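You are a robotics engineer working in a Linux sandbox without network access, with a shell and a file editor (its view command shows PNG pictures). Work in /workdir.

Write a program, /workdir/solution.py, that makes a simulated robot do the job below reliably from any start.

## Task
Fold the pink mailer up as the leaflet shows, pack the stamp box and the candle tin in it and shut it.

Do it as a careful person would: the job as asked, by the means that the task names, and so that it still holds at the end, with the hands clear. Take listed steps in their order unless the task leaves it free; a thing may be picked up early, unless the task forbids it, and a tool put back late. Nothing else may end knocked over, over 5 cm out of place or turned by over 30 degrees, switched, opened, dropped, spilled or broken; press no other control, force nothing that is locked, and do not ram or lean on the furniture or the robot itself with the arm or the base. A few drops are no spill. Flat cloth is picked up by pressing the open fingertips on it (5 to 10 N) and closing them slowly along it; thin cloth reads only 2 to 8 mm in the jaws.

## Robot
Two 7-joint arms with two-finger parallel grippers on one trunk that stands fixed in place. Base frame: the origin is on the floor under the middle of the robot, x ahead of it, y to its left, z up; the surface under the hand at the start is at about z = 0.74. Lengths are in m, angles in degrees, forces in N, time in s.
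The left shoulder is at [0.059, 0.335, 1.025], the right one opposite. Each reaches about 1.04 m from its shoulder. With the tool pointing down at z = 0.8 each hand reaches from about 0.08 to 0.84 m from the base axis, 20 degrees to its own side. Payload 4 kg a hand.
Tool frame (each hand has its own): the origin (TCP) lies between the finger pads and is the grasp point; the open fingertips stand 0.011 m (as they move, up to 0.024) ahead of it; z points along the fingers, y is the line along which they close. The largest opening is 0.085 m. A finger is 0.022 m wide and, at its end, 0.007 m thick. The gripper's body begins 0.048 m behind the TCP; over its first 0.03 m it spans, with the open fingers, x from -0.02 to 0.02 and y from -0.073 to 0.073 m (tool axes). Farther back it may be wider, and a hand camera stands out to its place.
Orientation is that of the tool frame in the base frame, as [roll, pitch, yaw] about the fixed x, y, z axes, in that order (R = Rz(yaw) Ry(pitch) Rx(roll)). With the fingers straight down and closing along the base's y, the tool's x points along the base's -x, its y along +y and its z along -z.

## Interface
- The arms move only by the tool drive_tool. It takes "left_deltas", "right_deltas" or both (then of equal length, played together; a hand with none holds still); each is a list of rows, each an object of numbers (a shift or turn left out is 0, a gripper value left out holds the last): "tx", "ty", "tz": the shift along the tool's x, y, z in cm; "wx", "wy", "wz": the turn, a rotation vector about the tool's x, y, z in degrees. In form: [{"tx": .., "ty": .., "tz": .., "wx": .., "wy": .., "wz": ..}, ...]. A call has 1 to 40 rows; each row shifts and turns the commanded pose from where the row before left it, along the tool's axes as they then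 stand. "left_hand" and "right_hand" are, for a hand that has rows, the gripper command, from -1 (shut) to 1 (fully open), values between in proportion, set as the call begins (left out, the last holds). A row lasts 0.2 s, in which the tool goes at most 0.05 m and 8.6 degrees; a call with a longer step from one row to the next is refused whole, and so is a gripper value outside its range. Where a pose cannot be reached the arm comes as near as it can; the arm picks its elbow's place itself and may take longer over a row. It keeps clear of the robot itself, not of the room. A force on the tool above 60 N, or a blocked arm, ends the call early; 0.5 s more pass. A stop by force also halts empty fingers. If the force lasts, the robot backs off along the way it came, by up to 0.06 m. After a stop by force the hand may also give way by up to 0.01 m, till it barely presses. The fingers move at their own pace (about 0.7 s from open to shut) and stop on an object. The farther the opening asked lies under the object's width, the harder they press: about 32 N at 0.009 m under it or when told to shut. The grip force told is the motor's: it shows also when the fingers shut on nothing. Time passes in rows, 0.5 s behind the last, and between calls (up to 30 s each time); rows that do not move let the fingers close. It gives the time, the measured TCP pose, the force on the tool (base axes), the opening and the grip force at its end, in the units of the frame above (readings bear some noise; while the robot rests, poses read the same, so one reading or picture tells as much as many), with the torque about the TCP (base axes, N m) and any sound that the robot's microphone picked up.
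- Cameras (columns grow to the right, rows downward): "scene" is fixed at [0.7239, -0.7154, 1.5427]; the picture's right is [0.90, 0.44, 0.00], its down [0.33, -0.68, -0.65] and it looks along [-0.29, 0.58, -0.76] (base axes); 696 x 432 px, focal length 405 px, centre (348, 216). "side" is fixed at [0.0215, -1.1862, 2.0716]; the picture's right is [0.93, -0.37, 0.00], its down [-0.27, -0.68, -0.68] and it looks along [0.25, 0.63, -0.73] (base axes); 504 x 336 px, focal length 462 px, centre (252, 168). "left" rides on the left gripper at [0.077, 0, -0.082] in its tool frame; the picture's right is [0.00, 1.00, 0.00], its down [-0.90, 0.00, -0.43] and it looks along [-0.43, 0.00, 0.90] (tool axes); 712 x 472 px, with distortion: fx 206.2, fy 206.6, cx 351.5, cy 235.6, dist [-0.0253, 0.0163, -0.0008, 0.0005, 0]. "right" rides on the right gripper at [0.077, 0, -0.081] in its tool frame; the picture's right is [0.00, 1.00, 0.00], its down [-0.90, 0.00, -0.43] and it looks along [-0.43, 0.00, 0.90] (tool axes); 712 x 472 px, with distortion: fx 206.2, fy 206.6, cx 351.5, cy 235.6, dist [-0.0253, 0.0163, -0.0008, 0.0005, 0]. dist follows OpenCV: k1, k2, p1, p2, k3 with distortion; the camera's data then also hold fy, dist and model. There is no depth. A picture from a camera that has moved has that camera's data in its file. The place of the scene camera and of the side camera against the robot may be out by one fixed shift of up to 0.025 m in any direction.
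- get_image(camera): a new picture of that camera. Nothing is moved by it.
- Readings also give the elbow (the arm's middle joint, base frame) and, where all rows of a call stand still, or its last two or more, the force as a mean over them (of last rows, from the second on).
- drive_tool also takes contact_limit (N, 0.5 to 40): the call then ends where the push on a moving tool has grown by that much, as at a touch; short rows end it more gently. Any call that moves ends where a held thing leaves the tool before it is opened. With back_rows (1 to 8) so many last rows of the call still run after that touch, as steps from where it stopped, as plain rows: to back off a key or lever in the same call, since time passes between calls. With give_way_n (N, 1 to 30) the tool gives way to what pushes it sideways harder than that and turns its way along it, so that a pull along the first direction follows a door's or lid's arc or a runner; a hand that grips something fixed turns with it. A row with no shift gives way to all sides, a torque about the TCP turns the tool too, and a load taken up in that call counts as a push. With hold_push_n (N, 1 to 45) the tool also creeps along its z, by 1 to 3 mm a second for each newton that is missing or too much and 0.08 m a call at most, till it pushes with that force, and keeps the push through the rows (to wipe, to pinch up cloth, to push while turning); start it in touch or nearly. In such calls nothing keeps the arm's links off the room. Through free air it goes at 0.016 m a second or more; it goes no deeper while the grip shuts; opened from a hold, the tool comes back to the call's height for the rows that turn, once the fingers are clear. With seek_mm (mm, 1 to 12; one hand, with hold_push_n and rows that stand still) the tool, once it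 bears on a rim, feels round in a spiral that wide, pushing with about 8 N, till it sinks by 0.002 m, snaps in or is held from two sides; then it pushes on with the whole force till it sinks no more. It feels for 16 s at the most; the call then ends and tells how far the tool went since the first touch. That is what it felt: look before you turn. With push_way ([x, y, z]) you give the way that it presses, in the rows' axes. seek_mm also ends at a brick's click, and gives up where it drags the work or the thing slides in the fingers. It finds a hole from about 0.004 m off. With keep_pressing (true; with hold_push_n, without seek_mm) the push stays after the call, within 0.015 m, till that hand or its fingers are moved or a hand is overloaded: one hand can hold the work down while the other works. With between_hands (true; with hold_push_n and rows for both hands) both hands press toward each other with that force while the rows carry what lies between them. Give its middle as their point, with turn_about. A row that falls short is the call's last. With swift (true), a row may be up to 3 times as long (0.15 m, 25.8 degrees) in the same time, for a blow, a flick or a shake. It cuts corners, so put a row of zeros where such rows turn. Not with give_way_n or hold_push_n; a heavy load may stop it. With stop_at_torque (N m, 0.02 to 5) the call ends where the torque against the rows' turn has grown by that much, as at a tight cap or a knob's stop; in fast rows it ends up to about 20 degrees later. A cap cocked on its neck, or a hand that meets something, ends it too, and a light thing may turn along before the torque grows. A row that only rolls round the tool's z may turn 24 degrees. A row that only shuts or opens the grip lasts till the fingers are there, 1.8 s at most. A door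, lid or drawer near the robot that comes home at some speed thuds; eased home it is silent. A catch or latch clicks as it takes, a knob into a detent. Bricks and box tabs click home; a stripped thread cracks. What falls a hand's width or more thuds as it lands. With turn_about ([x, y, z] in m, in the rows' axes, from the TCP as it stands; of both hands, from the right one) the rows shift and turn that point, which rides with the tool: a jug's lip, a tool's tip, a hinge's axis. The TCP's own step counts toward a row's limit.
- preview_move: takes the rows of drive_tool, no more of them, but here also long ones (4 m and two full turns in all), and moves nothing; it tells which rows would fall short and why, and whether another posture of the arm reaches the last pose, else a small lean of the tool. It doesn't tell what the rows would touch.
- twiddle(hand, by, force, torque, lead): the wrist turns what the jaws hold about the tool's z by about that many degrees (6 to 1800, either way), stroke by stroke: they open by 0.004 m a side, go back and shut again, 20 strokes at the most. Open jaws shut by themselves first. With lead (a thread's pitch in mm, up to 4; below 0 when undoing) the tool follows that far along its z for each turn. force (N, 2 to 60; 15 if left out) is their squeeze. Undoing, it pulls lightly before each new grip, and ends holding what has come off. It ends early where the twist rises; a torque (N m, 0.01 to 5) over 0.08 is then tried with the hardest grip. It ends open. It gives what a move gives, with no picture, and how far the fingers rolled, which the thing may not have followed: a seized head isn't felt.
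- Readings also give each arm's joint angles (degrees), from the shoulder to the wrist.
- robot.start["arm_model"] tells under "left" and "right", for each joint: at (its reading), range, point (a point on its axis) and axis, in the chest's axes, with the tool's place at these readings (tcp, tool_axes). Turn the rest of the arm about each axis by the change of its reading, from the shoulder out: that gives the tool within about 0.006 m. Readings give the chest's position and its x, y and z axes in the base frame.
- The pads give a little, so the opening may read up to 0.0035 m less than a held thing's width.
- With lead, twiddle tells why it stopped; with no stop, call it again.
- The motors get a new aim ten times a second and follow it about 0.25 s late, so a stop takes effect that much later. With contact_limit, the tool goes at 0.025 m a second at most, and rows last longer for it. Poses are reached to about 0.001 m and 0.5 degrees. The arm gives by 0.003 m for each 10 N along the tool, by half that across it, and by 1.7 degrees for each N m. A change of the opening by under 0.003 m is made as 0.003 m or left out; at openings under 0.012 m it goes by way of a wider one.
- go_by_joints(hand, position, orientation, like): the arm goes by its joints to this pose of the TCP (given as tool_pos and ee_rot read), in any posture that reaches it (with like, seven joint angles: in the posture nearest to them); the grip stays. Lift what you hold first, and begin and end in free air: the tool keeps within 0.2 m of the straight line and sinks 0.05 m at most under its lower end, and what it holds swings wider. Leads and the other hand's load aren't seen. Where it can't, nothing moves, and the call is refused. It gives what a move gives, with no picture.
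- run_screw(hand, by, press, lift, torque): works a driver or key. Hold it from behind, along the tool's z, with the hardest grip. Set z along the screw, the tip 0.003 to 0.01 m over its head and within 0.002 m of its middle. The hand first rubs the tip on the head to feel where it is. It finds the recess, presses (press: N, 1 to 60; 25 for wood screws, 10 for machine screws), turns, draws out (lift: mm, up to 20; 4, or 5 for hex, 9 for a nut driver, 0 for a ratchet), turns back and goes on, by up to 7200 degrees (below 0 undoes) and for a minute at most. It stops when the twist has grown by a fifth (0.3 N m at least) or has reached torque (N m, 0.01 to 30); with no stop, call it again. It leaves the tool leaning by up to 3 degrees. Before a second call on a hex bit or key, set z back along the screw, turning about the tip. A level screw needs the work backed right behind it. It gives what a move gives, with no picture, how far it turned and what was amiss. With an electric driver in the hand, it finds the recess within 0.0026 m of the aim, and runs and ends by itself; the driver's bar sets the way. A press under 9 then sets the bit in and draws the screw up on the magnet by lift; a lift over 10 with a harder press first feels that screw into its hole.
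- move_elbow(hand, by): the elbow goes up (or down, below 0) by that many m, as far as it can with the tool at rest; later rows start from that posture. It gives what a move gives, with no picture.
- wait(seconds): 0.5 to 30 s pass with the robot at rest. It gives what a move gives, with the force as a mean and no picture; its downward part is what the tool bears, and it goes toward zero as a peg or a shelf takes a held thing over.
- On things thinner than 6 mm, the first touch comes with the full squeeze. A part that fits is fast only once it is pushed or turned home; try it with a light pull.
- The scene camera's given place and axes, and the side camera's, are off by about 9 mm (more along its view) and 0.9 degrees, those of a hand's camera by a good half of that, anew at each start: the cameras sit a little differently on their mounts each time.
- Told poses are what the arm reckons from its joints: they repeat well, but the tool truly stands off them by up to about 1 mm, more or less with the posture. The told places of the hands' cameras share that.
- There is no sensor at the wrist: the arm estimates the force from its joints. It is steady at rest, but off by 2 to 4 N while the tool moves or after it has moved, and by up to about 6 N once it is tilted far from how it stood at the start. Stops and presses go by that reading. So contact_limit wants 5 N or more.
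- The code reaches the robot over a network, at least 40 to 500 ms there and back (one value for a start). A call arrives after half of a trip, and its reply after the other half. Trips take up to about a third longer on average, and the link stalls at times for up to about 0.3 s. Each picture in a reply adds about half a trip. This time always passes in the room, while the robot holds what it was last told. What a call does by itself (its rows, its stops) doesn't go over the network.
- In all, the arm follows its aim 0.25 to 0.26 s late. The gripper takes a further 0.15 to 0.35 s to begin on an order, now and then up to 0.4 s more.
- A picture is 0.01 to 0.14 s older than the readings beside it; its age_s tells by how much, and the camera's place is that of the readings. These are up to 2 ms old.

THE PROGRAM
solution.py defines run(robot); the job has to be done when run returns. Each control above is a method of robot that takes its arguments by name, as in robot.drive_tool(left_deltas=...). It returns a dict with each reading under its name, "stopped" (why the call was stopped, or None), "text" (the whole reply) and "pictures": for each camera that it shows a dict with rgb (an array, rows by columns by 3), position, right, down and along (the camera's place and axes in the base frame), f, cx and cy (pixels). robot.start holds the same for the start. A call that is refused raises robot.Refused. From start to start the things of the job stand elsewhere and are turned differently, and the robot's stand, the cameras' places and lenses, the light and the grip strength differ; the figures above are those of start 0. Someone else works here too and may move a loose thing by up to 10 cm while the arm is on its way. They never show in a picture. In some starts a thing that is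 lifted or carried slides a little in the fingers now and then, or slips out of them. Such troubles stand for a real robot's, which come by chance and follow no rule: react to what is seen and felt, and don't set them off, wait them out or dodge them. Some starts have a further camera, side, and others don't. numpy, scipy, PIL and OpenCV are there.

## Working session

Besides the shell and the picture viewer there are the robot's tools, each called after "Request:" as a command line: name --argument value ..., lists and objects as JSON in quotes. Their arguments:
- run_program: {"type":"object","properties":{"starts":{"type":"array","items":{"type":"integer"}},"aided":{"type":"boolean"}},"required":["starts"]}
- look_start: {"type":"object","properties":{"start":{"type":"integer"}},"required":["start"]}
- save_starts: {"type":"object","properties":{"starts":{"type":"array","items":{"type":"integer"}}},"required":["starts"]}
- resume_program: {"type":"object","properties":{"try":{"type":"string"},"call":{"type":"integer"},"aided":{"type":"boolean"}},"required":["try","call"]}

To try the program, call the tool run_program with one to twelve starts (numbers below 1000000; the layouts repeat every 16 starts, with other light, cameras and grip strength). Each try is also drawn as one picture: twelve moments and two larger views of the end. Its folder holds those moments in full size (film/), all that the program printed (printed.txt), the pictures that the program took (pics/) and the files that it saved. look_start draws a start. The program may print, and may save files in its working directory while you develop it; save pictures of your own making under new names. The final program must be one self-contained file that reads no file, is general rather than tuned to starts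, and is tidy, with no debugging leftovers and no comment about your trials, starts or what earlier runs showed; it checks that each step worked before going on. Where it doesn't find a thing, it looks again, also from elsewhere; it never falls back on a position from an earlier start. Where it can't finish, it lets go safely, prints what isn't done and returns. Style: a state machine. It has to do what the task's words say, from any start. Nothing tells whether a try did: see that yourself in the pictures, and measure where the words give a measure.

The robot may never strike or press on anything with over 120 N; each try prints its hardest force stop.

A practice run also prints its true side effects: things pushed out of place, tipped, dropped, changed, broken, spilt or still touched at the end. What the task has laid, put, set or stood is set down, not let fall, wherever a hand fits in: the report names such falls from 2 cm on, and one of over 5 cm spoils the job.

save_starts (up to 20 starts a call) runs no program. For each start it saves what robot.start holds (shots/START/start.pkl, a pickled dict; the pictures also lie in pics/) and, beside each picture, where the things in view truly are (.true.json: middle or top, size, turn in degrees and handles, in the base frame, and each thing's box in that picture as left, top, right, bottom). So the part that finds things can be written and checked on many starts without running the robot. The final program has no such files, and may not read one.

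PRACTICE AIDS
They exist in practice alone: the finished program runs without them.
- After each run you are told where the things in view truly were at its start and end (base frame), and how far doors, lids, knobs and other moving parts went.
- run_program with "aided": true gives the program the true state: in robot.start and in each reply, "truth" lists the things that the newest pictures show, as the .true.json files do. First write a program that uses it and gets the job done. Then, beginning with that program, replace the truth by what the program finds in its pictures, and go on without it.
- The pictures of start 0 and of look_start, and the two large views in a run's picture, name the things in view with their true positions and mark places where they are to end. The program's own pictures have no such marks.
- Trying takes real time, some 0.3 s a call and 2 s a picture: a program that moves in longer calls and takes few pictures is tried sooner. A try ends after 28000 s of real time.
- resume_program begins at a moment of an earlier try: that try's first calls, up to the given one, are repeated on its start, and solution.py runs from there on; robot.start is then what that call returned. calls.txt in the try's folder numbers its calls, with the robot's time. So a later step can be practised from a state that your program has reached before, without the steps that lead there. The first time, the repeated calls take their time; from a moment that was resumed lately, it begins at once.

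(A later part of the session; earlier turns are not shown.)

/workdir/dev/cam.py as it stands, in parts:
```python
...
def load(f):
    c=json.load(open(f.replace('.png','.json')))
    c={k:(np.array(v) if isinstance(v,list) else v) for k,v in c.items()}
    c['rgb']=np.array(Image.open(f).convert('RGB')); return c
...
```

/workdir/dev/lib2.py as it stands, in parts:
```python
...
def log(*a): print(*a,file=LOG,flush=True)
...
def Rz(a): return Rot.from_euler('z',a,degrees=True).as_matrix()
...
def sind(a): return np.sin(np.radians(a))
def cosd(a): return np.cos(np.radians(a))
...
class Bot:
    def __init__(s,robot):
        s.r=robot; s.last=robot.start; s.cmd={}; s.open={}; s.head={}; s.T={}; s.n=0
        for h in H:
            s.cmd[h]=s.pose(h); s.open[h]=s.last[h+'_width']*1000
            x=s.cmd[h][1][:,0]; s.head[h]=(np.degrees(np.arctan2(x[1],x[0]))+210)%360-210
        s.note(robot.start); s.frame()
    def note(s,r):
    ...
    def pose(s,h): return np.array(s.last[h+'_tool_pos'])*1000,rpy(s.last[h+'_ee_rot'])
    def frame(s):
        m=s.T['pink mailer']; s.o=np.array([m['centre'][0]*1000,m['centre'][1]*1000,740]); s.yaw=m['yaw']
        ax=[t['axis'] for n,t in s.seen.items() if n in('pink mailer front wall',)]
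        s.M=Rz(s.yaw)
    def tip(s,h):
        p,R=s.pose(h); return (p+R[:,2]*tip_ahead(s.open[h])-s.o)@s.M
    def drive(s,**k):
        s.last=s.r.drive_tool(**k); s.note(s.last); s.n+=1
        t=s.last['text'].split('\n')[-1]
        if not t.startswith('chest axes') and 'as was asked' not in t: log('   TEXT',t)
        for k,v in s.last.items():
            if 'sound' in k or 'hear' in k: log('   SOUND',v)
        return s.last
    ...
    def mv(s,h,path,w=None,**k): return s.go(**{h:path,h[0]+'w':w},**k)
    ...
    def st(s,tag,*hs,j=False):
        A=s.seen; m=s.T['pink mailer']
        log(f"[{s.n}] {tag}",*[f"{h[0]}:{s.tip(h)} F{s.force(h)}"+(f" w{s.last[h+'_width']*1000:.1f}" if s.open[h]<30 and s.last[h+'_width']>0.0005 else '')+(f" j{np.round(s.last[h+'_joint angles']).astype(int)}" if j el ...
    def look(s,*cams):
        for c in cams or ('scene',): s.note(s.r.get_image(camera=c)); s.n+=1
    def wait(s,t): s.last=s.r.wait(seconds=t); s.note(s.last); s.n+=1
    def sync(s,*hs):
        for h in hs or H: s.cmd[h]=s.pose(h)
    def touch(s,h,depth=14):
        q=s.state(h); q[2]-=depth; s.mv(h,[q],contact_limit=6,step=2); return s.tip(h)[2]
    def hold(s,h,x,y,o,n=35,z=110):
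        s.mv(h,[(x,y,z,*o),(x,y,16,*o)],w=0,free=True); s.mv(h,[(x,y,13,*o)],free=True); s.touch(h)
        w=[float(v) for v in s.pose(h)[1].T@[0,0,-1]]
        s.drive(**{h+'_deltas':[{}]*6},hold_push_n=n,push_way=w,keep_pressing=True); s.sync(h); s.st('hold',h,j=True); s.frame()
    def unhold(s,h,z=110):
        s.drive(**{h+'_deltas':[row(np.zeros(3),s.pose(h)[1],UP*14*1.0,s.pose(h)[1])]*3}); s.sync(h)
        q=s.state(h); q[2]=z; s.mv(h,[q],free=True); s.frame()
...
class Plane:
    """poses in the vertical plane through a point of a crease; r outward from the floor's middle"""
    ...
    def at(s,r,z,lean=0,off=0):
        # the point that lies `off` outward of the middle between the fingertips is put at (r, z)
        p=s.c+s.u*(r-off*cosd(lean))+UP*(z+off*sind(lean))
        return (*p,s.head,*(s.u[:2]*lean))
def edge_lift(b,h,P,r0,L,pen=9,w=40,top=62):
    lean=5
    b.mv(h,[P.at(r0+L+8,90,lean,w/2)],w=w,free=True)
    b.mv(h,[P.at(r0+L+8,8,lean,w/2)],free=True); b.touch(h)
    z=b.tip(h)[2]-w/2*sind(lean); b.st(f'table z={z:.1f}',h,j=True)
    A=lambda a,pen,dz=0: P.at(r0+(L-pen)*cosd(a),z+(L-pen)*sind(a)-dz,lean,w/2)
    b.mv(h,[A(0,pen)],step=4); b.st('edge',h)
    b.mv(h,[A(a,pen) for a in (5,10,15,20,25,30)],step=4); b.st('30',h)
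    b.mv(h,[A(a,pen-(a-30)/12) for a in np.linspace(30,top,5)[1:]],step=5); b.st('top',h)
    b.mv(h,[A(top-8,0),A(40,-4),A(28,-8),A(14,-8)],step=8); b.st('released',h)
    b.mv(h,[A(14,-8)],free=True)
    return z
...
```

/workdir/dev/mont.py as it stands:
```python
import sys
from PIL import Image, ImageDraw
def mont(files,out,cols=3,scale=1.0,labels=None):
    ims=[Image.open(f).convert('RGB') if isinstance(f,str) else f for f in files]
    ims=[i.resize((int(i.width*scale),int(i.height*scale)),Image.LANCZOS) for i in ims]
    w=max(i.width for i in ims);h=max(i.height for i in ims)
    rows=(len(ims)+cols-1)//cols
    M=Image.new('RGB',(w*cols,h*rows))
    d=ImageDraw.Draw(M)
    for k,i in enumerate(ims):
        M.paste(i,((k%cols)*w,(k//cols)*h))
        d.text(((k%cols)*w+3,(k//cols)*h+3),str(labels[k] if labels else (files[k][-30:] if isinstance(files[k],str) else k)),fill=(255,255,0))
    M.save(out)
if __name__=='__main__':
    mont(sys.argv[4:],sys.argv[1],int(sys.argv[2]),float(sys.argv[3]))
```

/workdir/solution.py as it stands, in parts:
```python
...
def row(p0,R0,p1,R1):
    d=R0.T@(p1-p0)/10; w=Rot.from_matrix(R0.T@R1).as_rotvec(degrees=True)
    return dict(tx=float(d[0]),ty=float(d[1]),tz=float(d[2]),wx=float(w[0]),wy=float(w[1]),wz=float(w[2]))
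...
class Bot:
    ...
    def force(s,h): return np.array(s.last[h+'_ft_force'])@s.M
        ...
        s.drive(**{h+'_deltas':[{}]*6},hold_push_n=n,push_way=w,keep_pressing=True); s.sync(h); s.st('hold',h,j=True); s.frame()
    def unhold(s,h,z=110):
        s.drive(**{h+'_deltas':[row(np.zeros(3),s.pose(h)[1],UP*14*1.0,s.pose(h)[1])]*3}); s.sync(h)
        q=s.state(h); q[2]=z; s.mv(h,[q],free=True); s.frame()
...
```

```bash
cd /workdir; ls runs/016_start7 runs/016_start7/pics runs/016_start7/film runs/002_start0/pics runs/003_start0/pics; cat runs/016_start7/log.txt; cat runs/016_start7/calls.txt | cut -c1-150; cat shots/7/pics/000_scene.true.json | python3 -m json.tool | head -150
```

```text
runs/002_start0/pics:
000_left.json
000_left.png
000_right.json
000_right.png
000_scene.json
000_scene.png
000_side.json
000_side.png
003_right.json
003_right.png
006_right.json
006_right.png
008_right.json
008_right.png
010_right.json
010_right.png
012_right.json
012_right.png
015_right.json
015_right.png
018_right.json
018_right.png
020_right.json
020_right.png
023_right.json
023_right.png
025_right.json
025_right.png
027_right.json
027_right.png

runs/003_start0/pics:
000_left.json
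000_left.png
000_right.json
000_right.png
000_scene.json
000_scene.png
000_side.json
000_side.png
002_right.json
002_right.png
005_right.json
005_right.png
007_right.json
007_right.png
009_right.json
009_right.png
013_left.json
013_left.png
015_left.json
015_left.png
018_left.json
018_left.png
020_left.json
020_left.png

runs/016_start7:
calls.txt
film
film.png
log.txt
pics
printed.txt
solution.py

runs/016_start7/film:
00_0s.png
01_14s.png
02_23s.png
03_29s.png
04_41s.png
05_53s.png
06_72s.png
07_84s.png
08_97s.png
09_104s.png
10_116s.png
11_117s.png

runs/016_start7/pics:
000_left.json
000_left.png
000_right.json
000_right.png
000_scene.json
000_scene.png
000_side.json
000_side.png
003_left.json
003_left.png
004_right.json
004_right.png
011_scene.json
011_scene.png
012_left.json
012_left.png
013_right.json
013_right.png
030_right.json
030_right.png
043_right.json
043_right.png
064_right.json
064_right.png
083_scene.json
083_scene.png
084_left.json
084_left.png
085_right.json
085_right.png
[6] dragged l:[-123.9  -26.9    2. ] F[-3.6  1.2 10.4] r:[ 236.7 -145.     2.6] F[-0.9  2.7 10.5] |  | at [ 52. -73.] -89.0 
   drift left 4.9 0.6
   drift right 5.8 0.7
[11] ready l:[-198.8    0.1  149.1] F[ 1.1  0.9 -0.5] j[  16   22  -10  107    5   52 -120] r:[200.4 -60.4 149. ] F[-0.9 -0.1  3.2] j[  17   13    0  120    0   48 -106] |  | at [0. 0.] -89.0 
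[15] hold l:[-20.1  30.1   7. ] F[-5.  -6.1 37. ] j[  4  54 -28  99 -20  31 -92] |  | at [0. 0.] -89.0 
[18] table z=-0.3 r:[  23.7 -103.4    1.4] F[0.4 0.4 1.2] j[  51   36    2  123    8   18 -145] |  | at [0. 0.] -89.0 
[19] edge r:[ 26.9 -89.2   1.5] F[ 0.9 -9.8  3.6] |  | at [0. 3.] -88.0 
[20] 30 r:[ 25.6 -76.7  27. ] F[1.5 1.2 0.7] | F=3 | at [1. 4.] -88.0 
[21] top r:[ 25.2 -56.9  49.6] F[-2.6  0.6  0.7] | F=3 | at [1. 4.] -88.0 
[22] released r:[  25.5 -100.1   18.6] F[0.1 0.5 0.5] | F=3 | at [1. 4.] -88.0 
[25] hooked r:[ 25.4 -42.6  44.4] F[-0.9 -1.6  0.4] | F=3 | at [0. 0.] -88.0 
[31] hold l:[-150.     0.5    5.5] F[-0.8 -3.9 24. ] j[  0  41 -22 120 -18  15 -91] | F=3 | at [0. 0.] -88.0 
[32] over r:[25.6  3.7 37.4] F[-0.3 -0.5  1.2] j[  33   39   -4  102    4   39 -128] | F=3 | at [0. 0.] -88.0 
[36] front done | F=3 | at [0. 0.] -88.0 
[42] hold l:[-24.9 135.7   6.4] F[ -7.  -10.   35.9] j[  13   49  -19  105  -18    2 -100] | F=3 | at [1. 1.] -88.0 
[45] table z=0.2 r:[ 19.3 259.8   1.9] F[0.4 0.6 1.8] j[  23   76   -2   24    0   84 -112] |  | at [0. 0.] -88.0 
[46] edge r:[ 22.9 247.2   5.3] F[ 0.  14.5  2.4] | T=4 | at [-2. -1.] -89.0 
[47] 30 r:[ 22.9 240.6  28.2] F[ 1.3 13.2  2.2] | T=28 | at [-2. -1.] -89.0 
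[48] top r:[ 22.3 221.5  49.1] F[1.5 9.2 5.5] | F=3 T=58 | at [-2. -1.] -89.0 
[49] released r:[ 20.3 255.4  17.1] F[-0.8 -0.7  2.4] | T=26 | at [-2. -1.] -89.0 
[52] hooked r:[ 20.7 205.7  38.2] F[1.3 4.7 2.4] | F=3 T=77 | at [0. 0.] -89.0 
[54] pinched r:[ 20.  214.5  36.3] F[1.5 1.6 5. ] w2.9 j[  26   60   -1   55    1   66 -115] | F=3 T=89 | at [0. 0.] -89.0 
[60] hold l:[-170.7    0.3    5.3] F[-1.8 -4.3 24.6] j[ -3  41 -21 121 -21  16 -83] | F=3 T=89 | at [0. 0.] -89.0 
[61] 10 r:[ 19.5 211.5  64.9] F[-1.2 -0.5  1.5] w2.9 | F=3 B=7 Lid=6 T=77 | at [-0. -1.] -89.0 
[62] 20 r:[ 19.7 205.   91.8] F[-1.5  0.9 -0.6] w2.9 | F=3 B=13 Lid=9 T=67 lo=-4 li=2 | at [-0. -1.] -89.0 
[63] 35 r:[ 19.6 185.4 130.4] F[-0.4  1.3  0.1] w2.9 | F=3 B=26 Lid=11 T=52 lo=-4 lt=2 li=2 | at [-0. -1.] -89.0 
[64] 50 r:[ 19.7 151.2 161.2] F[1.5 1.5 0.9] w2.9 | F=3 B=42 Lid=11 T=47 lo=-2 li=2 | at [-0. -1.] -89.0 
[65] 65 r:[ 20.  108.2 180.5] F[-0.9  0.7  0.7] w2.9 | F=3 B=57 Lid=11 T=48 lo=-2 | at [-0. -1.] -89.0 
1 5.6 s drive_tool
2 5.7 s get_image
3 5.9 s get_image
4 7.8 s drive_tool
5 8.9 s drive_tool
6 13.8 s drive_tool
7 14.9 s drive_tool
8 17.9 s drive_tool
9 18.0 s get_image
10 18.1 s get_image
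11 18.3 s get_image
12 20.6 s drive_tool
13 21.4 s drive_tool
14 23.3 s drive_tool
15 25.1 s drive_tool
16 27.5 s drive_tool
17 29.2 s drive_tool
18 31.3 s drive_tool
19 32.9 s drive_tool
20 35.9 s drive_tool
21 38.1 s drive_tool
22 40.7 s drive_tool
23 41.5 s drive_tool
24 41.6 s get_image
25 45.4 s drive_tool
26 46.6 s drive_tool
27 47.8 s drive_tool
28 49.6 s drive_tool
29 50.4 s drive_tool
30 52.6 s drive_tool
31 54.4 s drive_tool
32 57.2 s drive_tool
33 65.8 s wait
34 65.9 s get_image
35 68.2 s drive_tool
36 69.3 s drive_tool
37 70.5 s drive_tool
38 71.7 s drive_tool
39 73.8 s drive_tool
40 74.7 s drive_tool
41 76.4 s drive_tool
42 78.2 s drive_tool
43 80.9 s drive_tool
44 82.2 s drive_tool
45 84.4 s drive_tool
46 86.8 s drive_tool
47 88.6 s drive_tool
48 90.8 s drive_tool
49 93.0 s drive_tool
50 93.8 s drive_tool
51 93.9 s get_image
52 97.2 s drive_tool
53 98.2 s drive_tool
54 99.8 s drive_tool
55 101.0 s drive_tool
56 102.1 s drive_tool
57 104.3 s drive_tool
58 105.1 s drive_tool
59 107.0 s drive_tool
60 109.0 s drive_tool
61 110.2 s drive_tool
62 111.4 s drive_tool
63 113.0 s drive_tool
64 114.6 s drive_tool
65 116.2 s drive_tool
66 116.3 s get_image
67 116.5 s get_image
68 116.7 s get_image
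{
    "time_s": 0.0,
    "things": [
        {
            "name": "pink mailer",
            "centre": [
                0.481,
                0.04,
                0.741
            ],
            "size": [
                0.186,
                0.103,
                0.003
            ],
            "yaw": -74.0,
            "tilt": 0,
            "foot_top_z": [
                0.74,
                0.743
            ],
            "box": [
                246,
                224,
                350,
                305
            ]
        },
        {
            "name": "stamp box",
            "centre": [
                0.653,
                -0.24,
                0.751
            ],
            "size": [
                0.075,
                0.048,
                0.022
            ],
            "yaw": 98.0,
            "tilt": 0,
            "foot_top_z": [
                0.74,
                0.762
            ],
            "box": [
                337,
                149,
                373,
                178
            ]
        },
        {
            "name": "pink mailer inside",
            "top": [
                0.485,
                0.042,
                0.743
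            ],
            "size": [
                0.142,
                0.076
            ],
            "yaw": -74.0
        },
        {
            "name": "candle tin",
            "centre": [
                0.374,
                0.282,
                0.753
            ],
            "size": [
                0.056,
                0.056,
                0.027
            ],
            "yaw": 38.0,
            "tilt": 0,
            "foot_top_z": [
                0.74,
                0.767
            ],
            "box": [
                191,
                346,
                230,
                386
            ]
        },
        {
            "name": "pink mailer left inner wall",
            "centre": [
                0.426,
                0.226,
                0.741
            ],
            "handles": [
                [
                    0.42,
                    0.249,
                    0.741
                ]
            ],
            "moves": "turns",
            "axis": [
                0.96,
                0.28,
                0.0
            ],
            "pivot": [
                0.435,
                0.197,
                0.741
            ],
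            "now": -0.0,
            "shut_open": [
                90.0,
                0.0
            ],
            "box": [
                195,
                306,
                262,
                358
            ]
        },
        {
            "name": "pink mailer left wall top",
            "centre": [
                0.436,
                0.194,
                0.741
            ],
            "moves": "turns",
            "axis": [
                0.96,
                0.28,
                0.0
            ],
            "pivot": [
                0.437,
                0.19,
                0.741
            ],
            "now": -0.0,
            "shut_open": [
                90.0,
                0.0
```

View /workdir/start0/pics/000_scene.png

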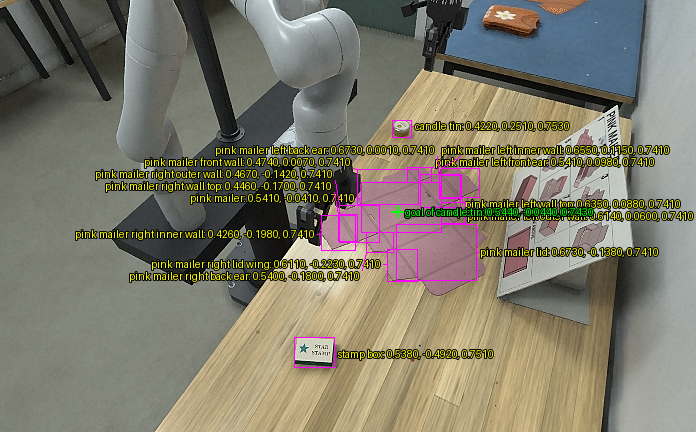

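```bash
cd /workdir; python3 dev/mont.py dev/m.png 2 1 runs/002_start0/pics/010_right.png runs/002_start0/pics/018_right.png runs/016_start7/pics/083_scene.png runs/016_start7/pics/084_left.png; python3 - <<'E'
import json
d=json.load(open('shots/7/pics/000_scene.true.json'))
for t in d['things']:
    print({k:v for k,v in t.items() if k not in('box',)})
E
```

```text
{'name': 'pink mailer', 'centre': [0.481, 0.04, 0.741], 'size': [0.186, 0.103, 0.003], 'yaw': -74.0, 'tilt': 0, 'foot_top_z': [0.74, 0.743]}
{'name': 'stamp box', 'centre': [0.653, -0.24, 0.751], 'size': [0.075, 0.048, 0.022], 'yaw': 98.0, 'tilt': 0, 'foot_top_z': [0.74, 0.762]}
{'name': 'pink mailer inside', 'top': [0.485, 0.042, 0.743], 'size': [0.142, 0.076], 'yaw': -74.0}
{'name': 'candle tin', 'centre': [0.374, 0.282, 0.753], 'size': [0.056, 0.056, 0.027], 'yaw': 38.0, 'tilt': 0, 'foot_top_z': [0.74, 0.767]}
{'name': 'pink mailer left inner wall', 'centre': [0.426, 0.226, 0.741], 'handles': [[0.42, 0.249, 0.741]], 'moves': 'turns', 'axis': [0.96, 0.28, 0.0], 'pivot': [0.435, 0.197, 0.741], 'now': -0.0, 'shut_open': [90.0, 0.0]}
{'name': 'pink mailer left wall top', 'centre': [0.436, 0.194, 0.741], 'moves': 'turns', 'axis': [0.96, 0.28, 0.0], 'pivot': [0.437, 0.19, 0.741], 'now': -0.0, 'shut_open': [90.0, 0.0]}
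{'name': 'pink mailer left back ear', 'centre': [0.527, 0.171, 0.741], 'handles': [[0.519, 0.187, 0.741]], 'moves': 'turns', 'axis': [0.96, 0.28, 0.0], 'pivot': [0.536, 0.15, 0.741], 'now': 0.0, 'shut_open': [90.0, 0.0]}
{'name': 'pink mailer left outer wall', 'centre': [0.446, 0.16, 0.741], 'moves': 'turns', 'axis': [0.96, 0.28, 0.0], 'pivot': [0.454, 0.13, 0.741], 'now': -0.0, 'shut_open': [90.0, 0.0]}
{'name': 'pink mailer left lid wing', 'centre': [0.609, 0.187, 0.741], 'handles': [[0.612, 0.212, 0.741]], 'moves': 'turns', 'axis': [0.96, 0.28, 0.0], 'pivot': [0.614, 0.165, 0.741], 'now': 0.0, 'shut_open': [90.0, 0.0]}
{'name': 'pink mailer left front ear', 'centre': [0.371, 0.126, 0.741], 'handles': [[0.37, 0.143, 0.741]], 'moves': 'turns', 'axis': [0.96, 0.28, 0.0], 'pivot': [0.375, 0.103, 0.741], 'now': -0.0, 'shut_open': [90.0, 0.0]}
{'name': 'pink mailer back wall', 'centre': [0.56, 0.064, 0.741], 'moves': 'turns', 'axis': [0.28, -0.96, 0.0], 'pivot': [0.53, 0.055, 0.741], 'now': -0.0, 'shut_open': [90.0, 0.0]}
{'name': 'pink mailer lid', 'centre': [0.639, 0.087, 0.741], 'moves': 'turns', 'axis': [0.28, -0.96, 0.0], 'pivot': [0.591, 0.073, 0.741], 'now': -0.0, 'shut_open': [90.0, 0.0]}
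{'name': 'pink mailer tuck flap', 'centre': [0.713, 0.109, 0.741], 'handles': [[0.732, 0.114, 0.741]], 'moves': 'turns', 'axis': [0.28, -0.96, 0.0], 'pivot': [0.686, 0.101, 0.741], 'now': -0.0, 'shut_open': [90.0, 0.0]}
{'name': 'pink mailer front wall', 'centre': [0.401, 0.017, 0.741], 'moves': 'turns', 'axis': [-0.28, 0.96, 0.0], 'pivot': [0.431, 0.026, 0.741], 'now': 0.0, 'shut_open': [90.0, 0.0]}
```

View /workdir/dev/m.png

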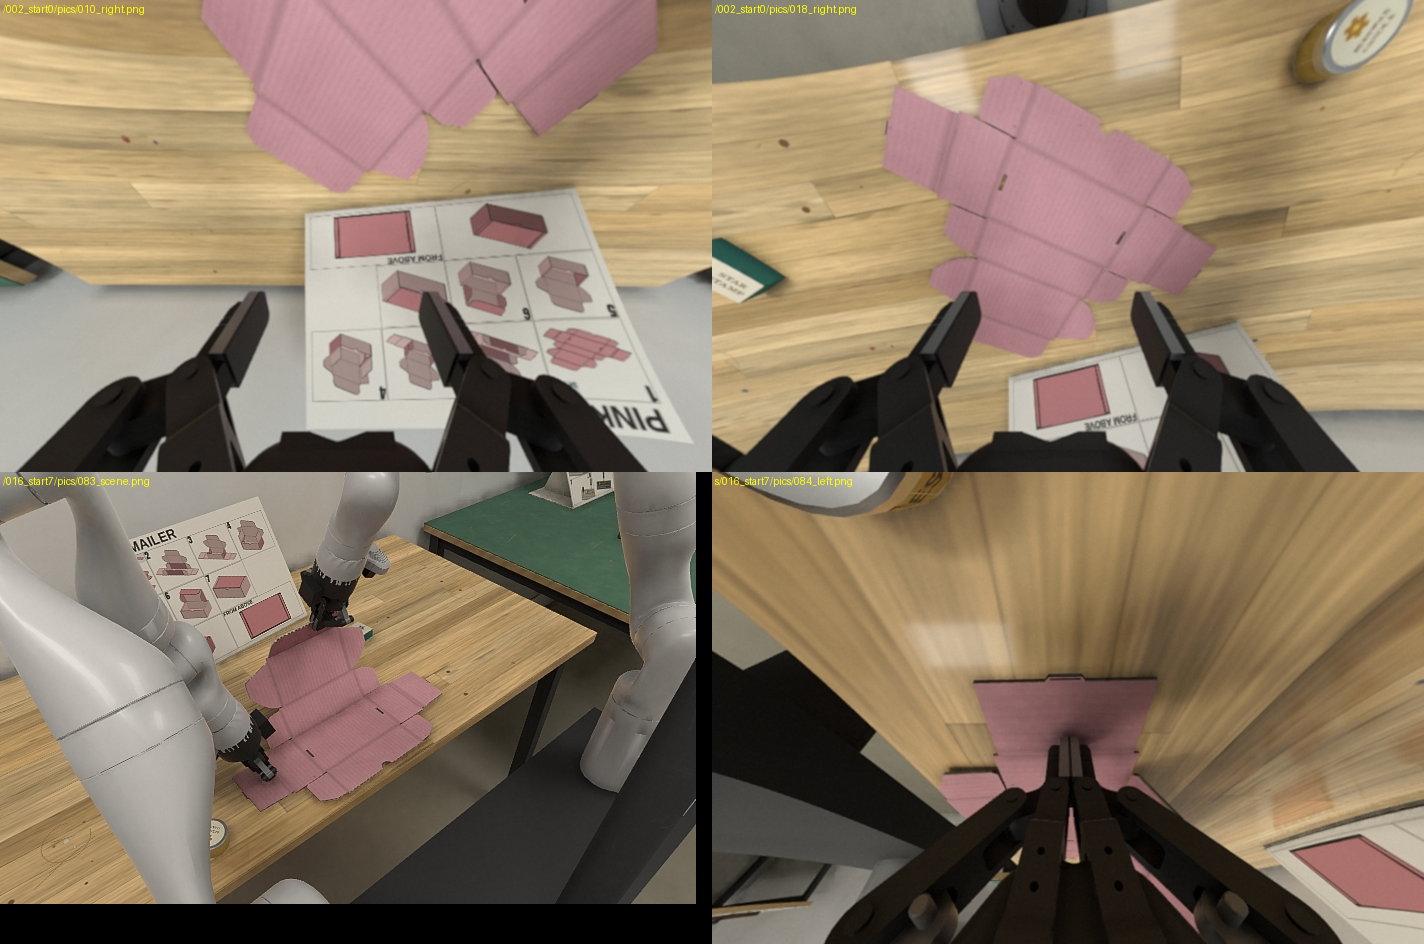

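```bash
cd /workdir; for r in 013 014; do sed -n '/^def run/,$p' runs/${r}_start7/solution.py; cat runs/${r}_start7/log.txt 2>/dev/null | cut -c1-200|| cat runs/${r}_start7/printed.txt | cut -c1-200; done; cat runs/013_start7/printed.txt | cut -c1-200 | head -40
```

```text
def run(robot):
    b=Bot(robot); b.frame()
    L=(180,-30,10); R=(-90,0,0)
    b.go(left=[(-200,0,250,180,0,0)],right=[(150,-100,200,-90,0,0)],lw=0,rw=0)
    b.look('scene','left','right')
    b.go(left=[(-50,30,100,*L),(-50,30,12,*L)],right=[(-40,-140,80,*R)]); sync(b)
    press(b,'left',(0,0,-1),40,True,8); b.st('hold','left'); print(b.last['time'])
    X=-40
    b.go(right=[(X,-131,30,*R),(X,-131,6,*R)]); sync(b,'right'); b.st('air','right')
    b.go(right=[(X,-131,-5,*R)],contact_limit=6,step=1); b.st('touch','right')
    z=b.tip('right')[2]
    y0=-125.4; b.go(right=[(X,y0+11,z,*R)],step=4); b.st('edge','right','left'); angles(b)
    def P(a,pen=0,dz=0):
        t=np.radians(a)
        if a<=90: return (X,y0+63-(63-pen)*np.cos(t)-1.3*np.sin(t),z+(63-pen)*np.sin(t)-dz,*R)
    for path in ([(5,11),(10,11)],[(15,11)],[(20,11)],[(25,11)],[(30,11)],[(40,10)],[(50,9)],[(60,8)],[(70,6)]):
        b.go(right=[P(*a) for a in path],step=3); b.st(path[-1],'right'); angles(b)
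    b.go(right=[P(60,0),P(40,-4),P(30,-10)],step=5); angles(b,'released'); b.look('right','left')
    sync(b,'right')
    def P(a,pen=0,dz=0):
        t=np.radians(a)
        if a<=90: return (X,y0+63-(63-pen)*np.cos(t)-1.3*np.sin(t),z+(63)*np.sin(t)-dz,*R)
        return (X,y0+63-52*np.cos(t)-1.3*np.sin(t),z+1.3+52*np.sin(t)-1.3*np.cos(t),*R)
    if b.T['pink mailer front wall']['now']<15: return
    a0=b.T['pink mailer front wall']['now']
    b.go(right=[P(a0,-6,12),P(a0,0,12),P(a0+10,0,12),P(65,0,12)],step=5)
    X=60
    b.go(right=[P(65,0,10)],step=20)
    for a,w in [(90,0),(90,10),(110,0),(130,0),(150,0),(150,10)]:
        b.go(right=[P(70,0,10),P(90,0,10)]+[P(t) for t in range(100,a+1,10)],step=6); b.st(f'a{a}','right'); angles(b)
        if w: robot.wait(seconds=w)
        b.go(right=[P(t) for t in range(a,91,-10)]+[P(90,0,10),P(60,0,10),P(30,-3,12)],step=10);angles(b,'rel')
        b.note(robot.wait(seconds=5)); angles(b,'5s')
def run(robot):
    b=Bot(robot); b.frame(); b.head['right']=-164; b.head['left']=106
    R=(-90,0,0); X=60; y0=-125.4; z=0
    def P(a,pen=0,dz=0):
        t=np.radians(a)
        if a<=90: return (X,y0+63-(63-pen)*np.cos(t)-1.3*np.sin(t),z+(63)*np.sin(t)-dz,*R)
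        return (X,y0+63-52*np.cos(t)-1.3*np.sin(t),z+1.3+52*np.sin(t)-1.3*np.cos(t),*R)
    b.st('start','right'); angles(b)
    for a,w in [(130,0),(130,0),(130,0),(130,5),(130,10),(130,30),(130,60)]:
        b.go(right=[P(70,0,10),P(90,0,10)]+[P(t) for t in range(100,a+1,10)],step=12); b.st(f'a{a} {w}','right'); angles(b)
        while w>0: b.last=robot.wait(seconds=min(w,30)); w-=30; b.st('w','right')
        b.go(right=[P(t) for t in range(a,91,-10)]+[P(90,0,10),P(60,0,10),P(40,-3,12)],step=14);angles(b,'rel')
    b.note(robot.wait(seconds=30)); angles(b,'30s')
    b.note(robot.wait(seconds=30)); angles(b,'60s')
 |  | at [0. 0. 1.] -74.0 0
hold l: [-49.5  29.1   7.3] F[-6.6 -5.5 40.7]
12.7
air r: [ -40.  -131.4    6. ] F[-0.2 -0.9  2.3]
touch r: [ -40.3 -131.6   -0.2] F[ 0.4 -0.5  0.6]
edge r: [ -40.4 -122.8   -0.1] F[  1.6 -15.3   8.9] l: [-49.3  31.7   7.1] F[-5.5 -3.  40.2]
 |  | at [-0.4  2.2  1. ] -74.0 0
(10, 11) r: [ -39.8 -122.     5.3] F[  1.5 -10.2   2.3]
 | F=5 | at [-0.1  3.2  1. ] -74.0 0
(15, 11) r: [ -39.8 -121.2   10.4] F[ 1.3 -9.3  1.8]
 | F=10 | at [-0.1  3.2  1. ] -74.0 0
(20, 11) r: [ -39.8 -120.    15. ] F[  0.3 -10.    0.9]
 | F=14 | at [-0.1  3.2  1. ] -74.0 0
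(25, 11) r: [ -39.6 -118.7   19. ] F[  0.6 -12.2   0.7]
 | F=18 | at [0.1 4.1 1. ] -74.0 0
(30, 11) r: [ -39.4 -117.8   22.8] F[  1.2 -13.1   1.2]
 | F=21 | at [0.1 4.1 1. ] -74.0 0
(40, 10) r: [ -39.8 -112.6   32.8] F[  0.8 -14.    4. ]
 | F=31 | at [0.1 4.1 1. ] -74.0 0
(50, 9) r: [ -39.7 -106.1   42.2] F[  3.1 -12.1   7.7]
 | F=42 | at [0.1 4.1 1. ] -74.0 0
(60, 8) r: [-40.1 -97.4  49.8] F[  2.6 -12.2  11.1]
 | F=52 | at [0.1 4.1 1. ] -74.0 0
(70, 6) r: [-39.7 -87.1  56.9] F[ 0.3 -8.2 10.3]
 | F=64 | at [0.1 4.1 1. ] -74.0 0
released | F=29 | at [0.1 4.1 1. ] -74.0 0
 | F=29 | at [0.1 4.1 1. ] -74.0 0
a90 r: [ 60.2 -64.   51.9] F[-0.3  0.2  1.4]
 | F=30 | at [0.1 4.1 1. ] -74.0 0
rel | F=22 | at [0.1 4.1 1. ] -74.0 0
5s | F=22 | at [0.1 4.1 1. ] -74.0 0
a90 r: [ 59.3 -63.7  52.1] F[-1.3 -4.3  2.8]
 | F=86 | at [0.1 4.1 1. ] -74.0 0
rel | F=49 | at [1.4 4.8 1. ] -73.0 0
5s | F=49 | at [1.4 4.8 1. ] -73.0 0
a110 r: [ 59.6 -44.3  49.8] F[-1.2 -3.5  3.2]
 | F=106 | at [1.4 4.8 1. ] -73.0 0
rel | F=54 | at [1.4 4.8 1. ] -73.0 0
5s | F=54 | at [1.4 4.8 1. ] -73.0 0
a130 r: [ 59.4 -27.4  41.1] F[-0.6 -1.3  3.9]
```

```bash
cd /workdir
python3 - <<'E'
s=open('dev/lib2.py').read()
s=s[:s.index('def edge_lift')]
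s=s.replace('''        ax=[t['axis'] for n,t in s.seen.items() if n in('pink mailer front wall',)]
        s.M=Rz(s.yaw)''','''        K={'front wall':(0,-51.5),'back wall':(0,51.5),'left outer wall':(-93.3,0),'right outer wall':(93.3,0)}
        for sd,sg in (('left',-1),('right',1)):
            t=s.seen.get(f'pink mailer {sd} outer wall')
            if t and abs(t['now'])<4: K[sd+' wall top']=(156.3*sg,0); K[sd+' inner wall']=(163.2*sg,0)
        K={k:v for k,v in K.items() if 'pink mailer '+k in s.seen}
        if len(K)>=2 and 'pink mailer' in s.seen:
            a=np.array([(0,0)]+list(K.values())); c=np.array([m['centre'][:2]]+[s.seen['pink mailer '+k]['pivot'][:2] for k in K])*1000
            za=(a-a.mean(0))@[1,1j]; zc=(c-c.mean(0))@[1,1j]; W=(abs(za)**2).sum()
            y=np.degrees(np.angle((zc*za.conj()).sum())); y=s.yaw+np.clip(y-s.yaw,-.5,.5)*W/(W+8000)
            s.yaw=y; s.o[:2]=c.mean(0)-Rz(y)[:2,:2]@a.mean(0)
        s.M=Rz(s.yaw)''')
s=s.replace('''    def hold(s,h,x,y,o,n=35,z=110):
        s.mv(h,[(x,y,z,*o),(x,y,16,*o)],w=0,free=True); s.mv(h,[(x,y,13,*o)],free=True); s.touch(h)
''','''    def hold(s,h,x,y,o,n=35,z=110,w=0,top=0):
        s.mv(h,[(x,y,z,*o),(x,y,top+16,*o)],w=w,free=True); s.mv(h,[(x,y,top+13,*o)],free=True); s.touch(h)
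''')
s=s.replace("s.head[h]=(np.degrees(np.arctan2(x[1],x[0]))+210)%360-210","s.head[h]=(np.degrees(np.arctan2(x[1],x[0]))+210)%360-210\n            if h=='right' and s.head[h]<-140 and s.last['right_joint angles'][6]>0: s.head[h]+=360")
s+='''
def way(b,h,v): return [float(x) for x in b.pose(h)[1].T@b.M@np.array(v,float)]
def edge_lift(b,h,P,r0,L,n=17,w=40,top=88):
    lean=5
    b.mv(h,[P.at(r0+L+8,90,lean,w/2)],w=w,free=True)
    b.mv(h,[P.at(r0+L+8,8,lean,w/2)],free=True); b.touch(h)
    z=b.tip(h)[2]-w/2*sind(lean); b.st(f'table z={z:.1f}',h,j=True)
    b.mv(h,[P.at(r0+L+1,z,lean,w/2)],step=5)
    b.drive(**{h+'_deltas':[{}]*6},hold_push_n=n,push_way=way(b,h,-P.u)); b.sync(h); b.st('edge',h)
    e=(b.tip(h)-P.c)@P.u+w/2*cosd(lean)-L
    A=lambda a,pen=0,dz=0: P.at(e+(L-pen)*cosd(a),z+(L-pen)*sind(a)-dz,lean,w/2)
    b.mv(h,[A(a) for a in (4,8,12,16,20,25,30)],step=4,hold_push_n=n,push_way=way(b,h,-P.u)); b.st('30',h)
    b.mv(h,[A(a) for a in (40,50)],step=5); b.st('50',h)
    b.mv(h,[A(60,-2,2),A(70,-4,7),A(80,-4,12),A(top,-4,14)],step=5); b.st('top',h)
    b.mv(h,[A(70,-4,12),A(45,-4,10),A(28,-14,0)],step=12,free=True); b.st('released',h)
    b.mv(h,[A(28,-14,-70)],free=True)
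'''
open('dev/lib3.py','w').write(s)
E
cat dev/lib3.py > solution.py; cat >> solution.py <<'E'
def run(robot):
    b=Bot(robot); b.look('scene','left','right'); b.frame(); b.st('ready',*H,j=True)
    b.hold('left',-20,30,(180,-30,10),n=40)
    P=Plane((0,-1),(25,0),0)
    edge_lift(b,'right',P,51.5,63); b.look('right','scene'); b.st('front','left')
    b.unhold('left')
    b.hold('left',-25,135,(180,-25,-15),n=40)
    P=Plane((0,1),(20,0),0)
    edge_lift(b,'right',P,214.2,56); b.look('right','scene'); b.st('flap','left')
    b.unhold('left')
    b.hold('left',-180,0,(180,-20,0),n=30,w=66)
    P=Plane((0,-1),(25,0),0)
    b.mv('right',[P.at(115,100,0,0)],w=0,free=True)
    A=lambda a,r=52: P.at(51.5+r*cosd(a)+1.3*sind(a),1.3+r*sind(a)-1.3*cosd(a),0,-6.5)
    b.mv('right',[P.at(115,34,0,0)],free=True)
    b.mv('right',[A(a) for a in (70,90,110,120,130)],step=10); b.st('over','right',j=True)
    for a in (135,140,145,150,155): b.mv('right',[A(a)],step=10); b.st(a,'right')
    b.wait(8); b.look('right'); b.st('held','right')
    b.mv('right',[A(a) for a in (130,110,90,70)],step=12); b.mv('right',[P.at(90,110,0,0)],free=True); b.look('scene','right'); b.st('front done')
E
```

```text
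(no output)
```

Request:
resume_program --try "runs/016_start7" --call 8 --aided true

```text
start 7: the program ran to its end; ended at 108 s after 57 calls; force stops 0; side effects: order box left inner is still touched; picture: runs/017_start7/film.png
truly, at the start (base frame, m): pink mailer middle [0.481, 0.04, 0.741], turned -74.0 degrees; stamp box middle [0.653, -0.24, 0.751], turned 98.0 degrees; pink mailer inside top [0.485, 0.042, 0.743], turned -74.0 degrees; candle tin middle [0.374, 0.282, 0.753], turned 38.0 degrees; pink mailer left inner wall middle [0.426, 0.226, 0.741], turned to -0.0 degrees (shut 90.0, open 0.0); pink mailer left wall top middle [0.436, 0.194, 0.741], turned to -0.0 degrees (shut 90.0, open 0.0); pink mailer left back ear middle [0.527, 0.171, 0.741], turned to 0.0 degrees (shut 90.0, open 0.0); pink mailer left outer wall middle [0.446, 0.16, 0.741], turned to -0.0 degrees (shut 90.0, open 0.0); pink mailer left lid wing middle [0.609, 0.187, 0.741], turned to 0.0 degrees (shut 90.0, open 0.0); pink mailer left front ear middle [0.371, 0.126, 0.741], turned to -0.0 degrees (shut 90.0, open 0.0); pink mailer back wall middle [0.56, 0.064, 0.741], turned to -0.0 degrees (shut 90.0, open 0.0); pink mailer lid middle [0.639, 0.087, 0.741], turned to -0.0 degrees (shut 90.0, open 0.0); pink mailer tuck flap middle [0.713, 0.109, 0.741], turned to -0.0 degrees (shut 90.0, open 0.0); pink mailer front wall middle [0.401, 0.017, 0.741], turned to 0.0 degrees (shut 90.0, open 0.0)
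truly, at the end (base frame, m): pink mailer middle [0.431, -0.03, 0.742], turned -88.0 degrees; stamp box middle [0.653, -0.24, 0.751], turned 98.0 degrees; pink mailer inside top [0.435, -0.03, 0.743], turned -88.0 degrees; candle tin middle [0.374, 0.282, 0.753], turned 38.0 degrees; pink mailer left inner wall middle [0.423, 0.163, 0.741], turned to 0.2 degrees (shut 90.0, open 0.0); pink mailer left wall top middle [0.424, 0.13, 0.741], turned to -0.2 degrees (shut 90.0, open 0.0); pink mailer left outer wall middle [0.426, 0.095, 0.742], turned to -0.0 degrees (shut 90.0, open 0.0); pink mailer left back ear middle [0.508, 0.086, 0.742], turned to 0.3 degrees (shut 90.0, open 0.0); pink mailer left front ear middle [0.345, 0.079, 0.742], turned to 0.0 degrees (shut 90.0, open 0.0); pink mailer front wall middle [0.348, -0.034, 0.742], turned to 0.1 degrees (shut 90.0, open 0.0); pink mailer right front ear middle [0.354, -0.146, 0.742], turned to 0.0 degrees (shut 90.0, open 0.0); pink mailer left lid wing middle [0.591, 0.082, 0.742], turned to 0.4 degrees (shut 90.0, open 0.0); pink mailer right outer wall middle [0.436, -0.155, 0.742], turned to 0.1 degrees (shut 90.0, open 0.0); pink mailer back wall middle [0.514, -0.027, 0.742], turned to -0.0 degrees (shut 90.0, open 0.0); pink mailer right wall top middle [0.438, -0.19, 0.742], turned to -0.0 degrees (shut 90.0, open 0.0); pink mailer right inner wall middle [0.439, -0.224, 0.742], turned to 0.1 degrees (shut 90.0, open 0.0)
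truly, parts that move: pink mailer left inner wall turns from 90 (shut) to 0 (open) degrees: -0 at the start, -0 to 0.2 on the way, 0.2 at the end; pink mailer left wall top turns from 90 (shut) to 0 (open) degrees: -0 at the start, -0.2 to -0 on the way, -0.2 at the end; pink mailer left back ear turns from 90 (shut) to 0 (open) degrees: 0 at the start, 0 to 0.3 on the way, 0.3 at the end; pink mailer left outer wall turns from 90 (shut) to 0 (open) degrees: -0 at the start, -0 to -0 on the way, -0 at the end; pink mailer left lid wing turns from 90 (shut) to 0 (open) degrees: 0 at the start, 0 to 0.4 on the way, 0.4 at the end; pink mailer left front ear turns from 90 (shut) to 0 (open) degrees: -0 at the start, -0 to -0 on the way, 0 at the end; pink mailer back wall turns from 90 (shut) to 0 (open) degrees: -0 at the start, -0 to -0 on the way, -0 at the end; pink mailer lid turns from 90 (shut) to 0 (open) degrees: -0 at the start, -0 to 0.1 on the way, 0 at the end
```

```bash
cd /workdir; cat > dev/l <<'E'
#!/bin/bash
d=$(ls -d /workdir/runs/* | tail -1); echo $d; cut -c1-${1:-220} $d/log.txt; tail -5 $d/printed.txt | cut -c1-300
E
chmod +x dev/l; dev/l
```

```text
/workdir/runs/017_start7
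[3] ready l:[-198.5    0.5  149. ] F[ 1.1  0.9 -0.5] j[  16   22  -10  107    5   52 -120] r:[200.6 -60.8 149.2] F[-0.9 -0.1  3.2] j[  17   13    0  120    0   48 -106] |  | at [ 0. -0.] -89.0 
[7] hold l:[-20.2  30.    7.1] F[-6.6 -6.9 41.3] j[  3  54 -28  99 -19  31 -92] |  | at [ 0. -0.] -89.0 
[10] table z=-0.4 r:[  24.8 -103.1    1.3] F[0.3 0.3 2.4] j[  50   36    2  123    8   18 -145] |  | at [ 0. -0.] -89.0 
[12] edge r:[ 27.  -87.4   1.5] F[  1.4 -12.2   5.2] |  | at [0. 5.] -88.0 
[13] 30 r:[ 23.2 -43.6  33.7] F[-1.7  1.2  1.6] |  | at [ 0. 11.] -87.0 
[14] 50 r:[ 25.4 -64.9  50.3] F[0.4 0.6 1. ] |  | at [ 0. 11.] -87.0 
[15] top r:[ 25.4 -27.2  54.2] F[ 1.8 -1.5  1.3] |  | at [ 0. 11.] -87.0 
[16] released r:[ 25.8 -92.3  37.9] F[0.3 0.7 0.4] |  | at [ 0. 11.] -87.0 
[19] front l:[-20.4  38.3   7. ] F[-6.4  1.1 39.7] |  | at [ 0. 11.] -87.0 
[25] hold l:[-23.6 135.6   6.5] F[ -8.3 -13.5  40.4] j[  13   49  -19  105  -17    2 -101] |  | at [0. 1.] -87.0 
[28] table z=0.3 r:[ 19.7 258.9   2. ] F[-0.1 -0.3  2.7] j[  24   78    0   20   -2   87 -111] |  | at [-0.  0.] -87.0 
[30] edge r:[ 22.2 247.7   5.6] F[ 0.1 15.5  1.5] | T=4 | at [-0. -1.] -88.0 
[31] 30 r:[ 22.3 239.4  31.5] F[ 1.3 13.3  3.6] | T=32 | at [-0. -1.] -88.0 
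[32] 50 r:[ 22.1 227.3  46. ] F[5.1 9.4 6.4] | T=51 | at [-0. -1.] -88.0 
[33] top r:[ 20.5 192.8  56.9] F[ 6.7  2.3 15.7] | T=94 | at [-0. -1.] -88.0 
   drift right 10.8 1.7
[34] released r:[ 15.5 244.6  29.6] F[-1.4 -0.4  2. ] | T=51 | at [-0. -1.] -88.0 
[37] flap l:[-23.8 134.9   6.5] F[ -7.6 -13.7  40.2] | T=51 | at [-0. -1.] -88.0 
[43] hold l:[-179.4    0.9    3.4] F[ 0.9 -3.6 30.1] j[ -5  42 -22 121 -21  15 -83] | T=51 | at [-0.  0.] -88.0 
[46] over r:[ 24.8 -25.5  41.6] F[-0.1 -0.3  1.6] j[  38   36    0  106    0   38 -126] |  | at [-0.  0.] -88.0 
[47] 135 r:[ 25.6 -22.3  38.6] F[0.8 0.2 0.5] |  | at [-0.  0.] -88.0 
[48] 140 r:[ 25.  -18.9  34.9] F[-0.2 -0.9  0.9] |  | at [-0.  0.] -88.0 
[49] 145 r:[ 24.9 -16.5  32. ] F[-0.1 -0.5  0. ] |  | at [-0.  0.] -88.0 
[50] 150 r:[ 24.8 -13.9  28.2] F[ 1.  -0.2  1.3] |  | at [-0.  0.] -88.0 
[51] 155 r:[ 25.  -11.7  24.1] F[-0.  -1.1  2. ] |  | at [-0.  0.] -88.0 
[53] held r:[ 24.7 -11.6  24.4] F[ 0.1 -1.1  2. ] |  | at [-0.  0.] -88.0 
[57] front done |  | at [-0.  0.] -88.0 
```

```bash
cd /workdir; python3 - <<'E'
s=open('dev/lib3.py').read()
a=s.index('    def hold('); e=s.index('    def unhold')
s=s[:a]+'''    def hold(s,h,x,y,o,n=35,z=110,w=0,top=0,pull=(0,0)):
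        s.mv(h,[(x,y,z,*o),(x,y,top+16,*o)],w=w,free=True); s.mv(h,[(x,y,top+13,*o)],free=True); f0=s.force(h); s.touch(h)
        R=s.pose(h)[1]; k=dict(hold_push_n=n,push_way=[float(v) for v in R.T@[0,0,-1]],keep_pressing=True)
        s.drive(**{h+'_deltas':[{}]*4},**k)
        for i in range(3):
            d=np.r_[(s.force(h)-f0)[:2]+pull,0]; s.st(f'press tare{f0}',h)
            if np.linalg.norm(d)<2.5: break
            s.drive(**{h+'_deltas':[row(np.zeros(3),R,s.M@d/2.5/3,R)]*3+[{}]},**k)
        s.sync(h); s.st('hold',h,j=True); s.frame()
'''+s[e:]
open('dev/lib3.py','w').write(s)
E
cat dev/lib3.py > solution.py; cat >> solution.py <<'E'
def trial(b,h,P,r0,L,n=17,w=40,lean=5,off=20):
    b.mv(h,[P.at(r0+L+8,60,lean,off)],w=w,free=True)
    b.mv(h,[P.at(r0+L+8,8,lean,off)],free=True); b.touch(h)
    z=b.tip(h)[2]-off*sind(lean); b.st(f'--- n={n} w={w} lean={lean} table z={z:.1f}',h)
    b.mv(h,[P.at(r0+L-2,z,lean,off)],step=5)
    b.drive(**{h+'_deltas':[{}]*4},hold_push_n=n,push_way=way(b,h,-P.u)); b.sync(h); b.st('edge',h,'left')
    e=(b.tip(h)-P.c)@P.u+off*cosd(lean)-L
    A=lambda a,pen=0,dz=0: P.at(e+(L-pen)*cosd(a),z+(L-pen)*sind(a)-dz,lean,off)
    for a in (3,6,9,12,15,18):
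        b.mv(h,[A(a)],step=4); b.st(a,h)
    b.mv(h,[A(10,-20)],free=True); b.look('right'); b.frame()
def run(robot):
    b=Bot(robot); b.look('scene','left','right'); b.frame(); b.st('ready',*H,j=True)
    b.hold('left',-20,30,(180,-30,10),n=40,pull=(0,-8))
    P=Plane((0,-1),(25,0),0)
    trial(b,'right',P,51.5,63)
    trial(b,'right',P,51.5,63,lean=0)
    trial(b,'right',P,51.5,63,lean=-5)
    trial(b,'right',P,51.5,63,lean=12)
E
```

```text
(no output)
```

Request:
resume_program --try "runs/016_start7" --call 8 --aided true

```text
start 7: the program ran to its end; ended at 79 s after 62 calls; force stops 0; side effects: order box is still touched; picture: runs/018_start7/film.png
truly, at the start (base frame, m): pink mailer middle [0.481, 0.04, 0.741], turned -74.0 degrees; stamp box middle [0.653, -0.24, 0.751], turned 98.0 degrees; pink mailer inside top [0.485, 0.042, 0.743], turned -74.0 degrees; candle tin middle [0.374, 0.282, 0.753], turned 38.0 degrees; pink mailer left inner wall middle [0.426, 0.226, 0.741], turned to -0.0 degrees (shut 90.0, open 0.0); pink mailer left wall top middle [0.436, 0.194, 0.741], turned to -0.0 degrees (shut 90.0, open 0.0); pink mailer left back ear middle [0.527, 0.171, 0.741], turned to 0.0 degrees (shut 90.0, open 0.0); pink mailer left outer wall middle [0.446, 0.16, 0.741], turned to -0.0 degrees (shut 90.0, open 0.0); pink mailer left lid wing middle [0.609, 0.187, 0.741], turned to 0.0 degrees (shut 90.0, open 0.0); pink mailer left front ear middle [0.371, 0.126, 0.741], turned to -0.0 degrees (shut 90.0, open 0.0); pink mailer back wall middle [0.56, 0.064, 0.741], turned to -0.0 degrees (shut 90.0, open 0.0); pink mailer lid middle [0.639, 0.087, 0.741], turned to -0.0 degrees (shut 90.0, open 0.0); pink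 mailer tuck flap middle [0.713, 0.109, 0.741], turned to -0.0 degrees (shut 90.0, open 0.0); pink mailer front wall middle [0.401, 0.017, 0.741], turned to 0.0 degrees (shut 90.0, open 0.0)
truly, at the end (base frame, m): pink mailer middle [0.427, -0.031, 0.741], turned -88.0 degrees; stamp box middle [0.653, -0.24, 0.751], turned 98.0 degrees; pink mailer inside top [0.431, -0.031, 0.743], turned -88.0 degrees; candle tin middle [0.374, 0.282, 0.753], turned 38.0 degrees; pink mailer front wall middle [0.344, -0.035, 0.742], turned to 0.5 degrees (shut 90.0, open 0.0); pink mailer back wall middle [0.51, -0.028, 0.742], turned to 0.0 degrees (shut 90.0, open 0.0); pink mailer left back ear middle [0.503, 0.085, 0.742], turned to 0.1 degrees (shut 90.0, open 0.0); pink mailer left outer wall middle [0.421, 0.094, 0.742], turned to 0.1 degrees (shut 90.0, open 0.0); pink mailer right front ear middle [0.35, -0.147, 0.742], turned to 0.0 degrees (shut 90.0, open 0.0); pink mailer left wall top middle [0.42, 0.128, 0.742], turned to -0.0 degrees (shut 90.0, open 0.0); pink mailer lid middle [0.591, -0.024, 0.742], turned to -0.0 degrees (shut 90.0, open 0.0); pink mailer left front ear middle [0.34, 0.078, 0.742], turned to 0.0 degrees (shut 90.0, open 0.0); pink mailer left lid wing middle [0.586, 0.081, 0.742], turned to 0.0 degrees (shut 90.0, open 0.0); pink mailer right outer wall middle [0.432, -0.156, 0.742], turned to 0.1 degrees (shut 90.0, open 0.0); pink mailer right back ear middle [0.513, -0.14, 0.742], turned to 0.0 degrees (shut 90.0, open 0.0); pink mailer left inner wall middle [0.418, 0.162, 0.742], turned to 0.0 degrees (shut 90.0, open 0.0)
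truly, parts that move: pink mailer left inner wall turns from 90 (shut) to 0 (open) degrees: -0 at the start, -0 to 0.1 on the way, 0 at the end; pink mailer left wall top turns from 90 (shut) to 0 (open) degrees: -0 at the start, -0.1 to -0 on the way, -0 at the end; pink mailer left back ear turns from 90 (shut) to 0 (open) degrees: 0 at the start, 0 to 0.1 on the way, 0.1 at the end; pink mailer left outer wall turns from 90 (shut) to 0 (open) degrees: -0 at the start, -0 to 0.1 on the way, 0.1 at the end; pink mailer left lid wing turns from 90 (shut) to 0 (open) degrees: 0 at the start, 0 to 0 on the way, 0 at the end; pink mailer left front ear turns from 90 (shut) to 0 (open) degrees: -0 at the start, -0 to -0 on the way, 0 at the end; pink mailer back wall turns from 90 (shut) to 0 (open) degrees: -0 at the start, -0 to -0 on the way, 0 at the end; pink mailer lid turns from 90 (shut) to 0 (open) degrees: -0 at the start, -0 to -0 on the way, -0 at the end
```

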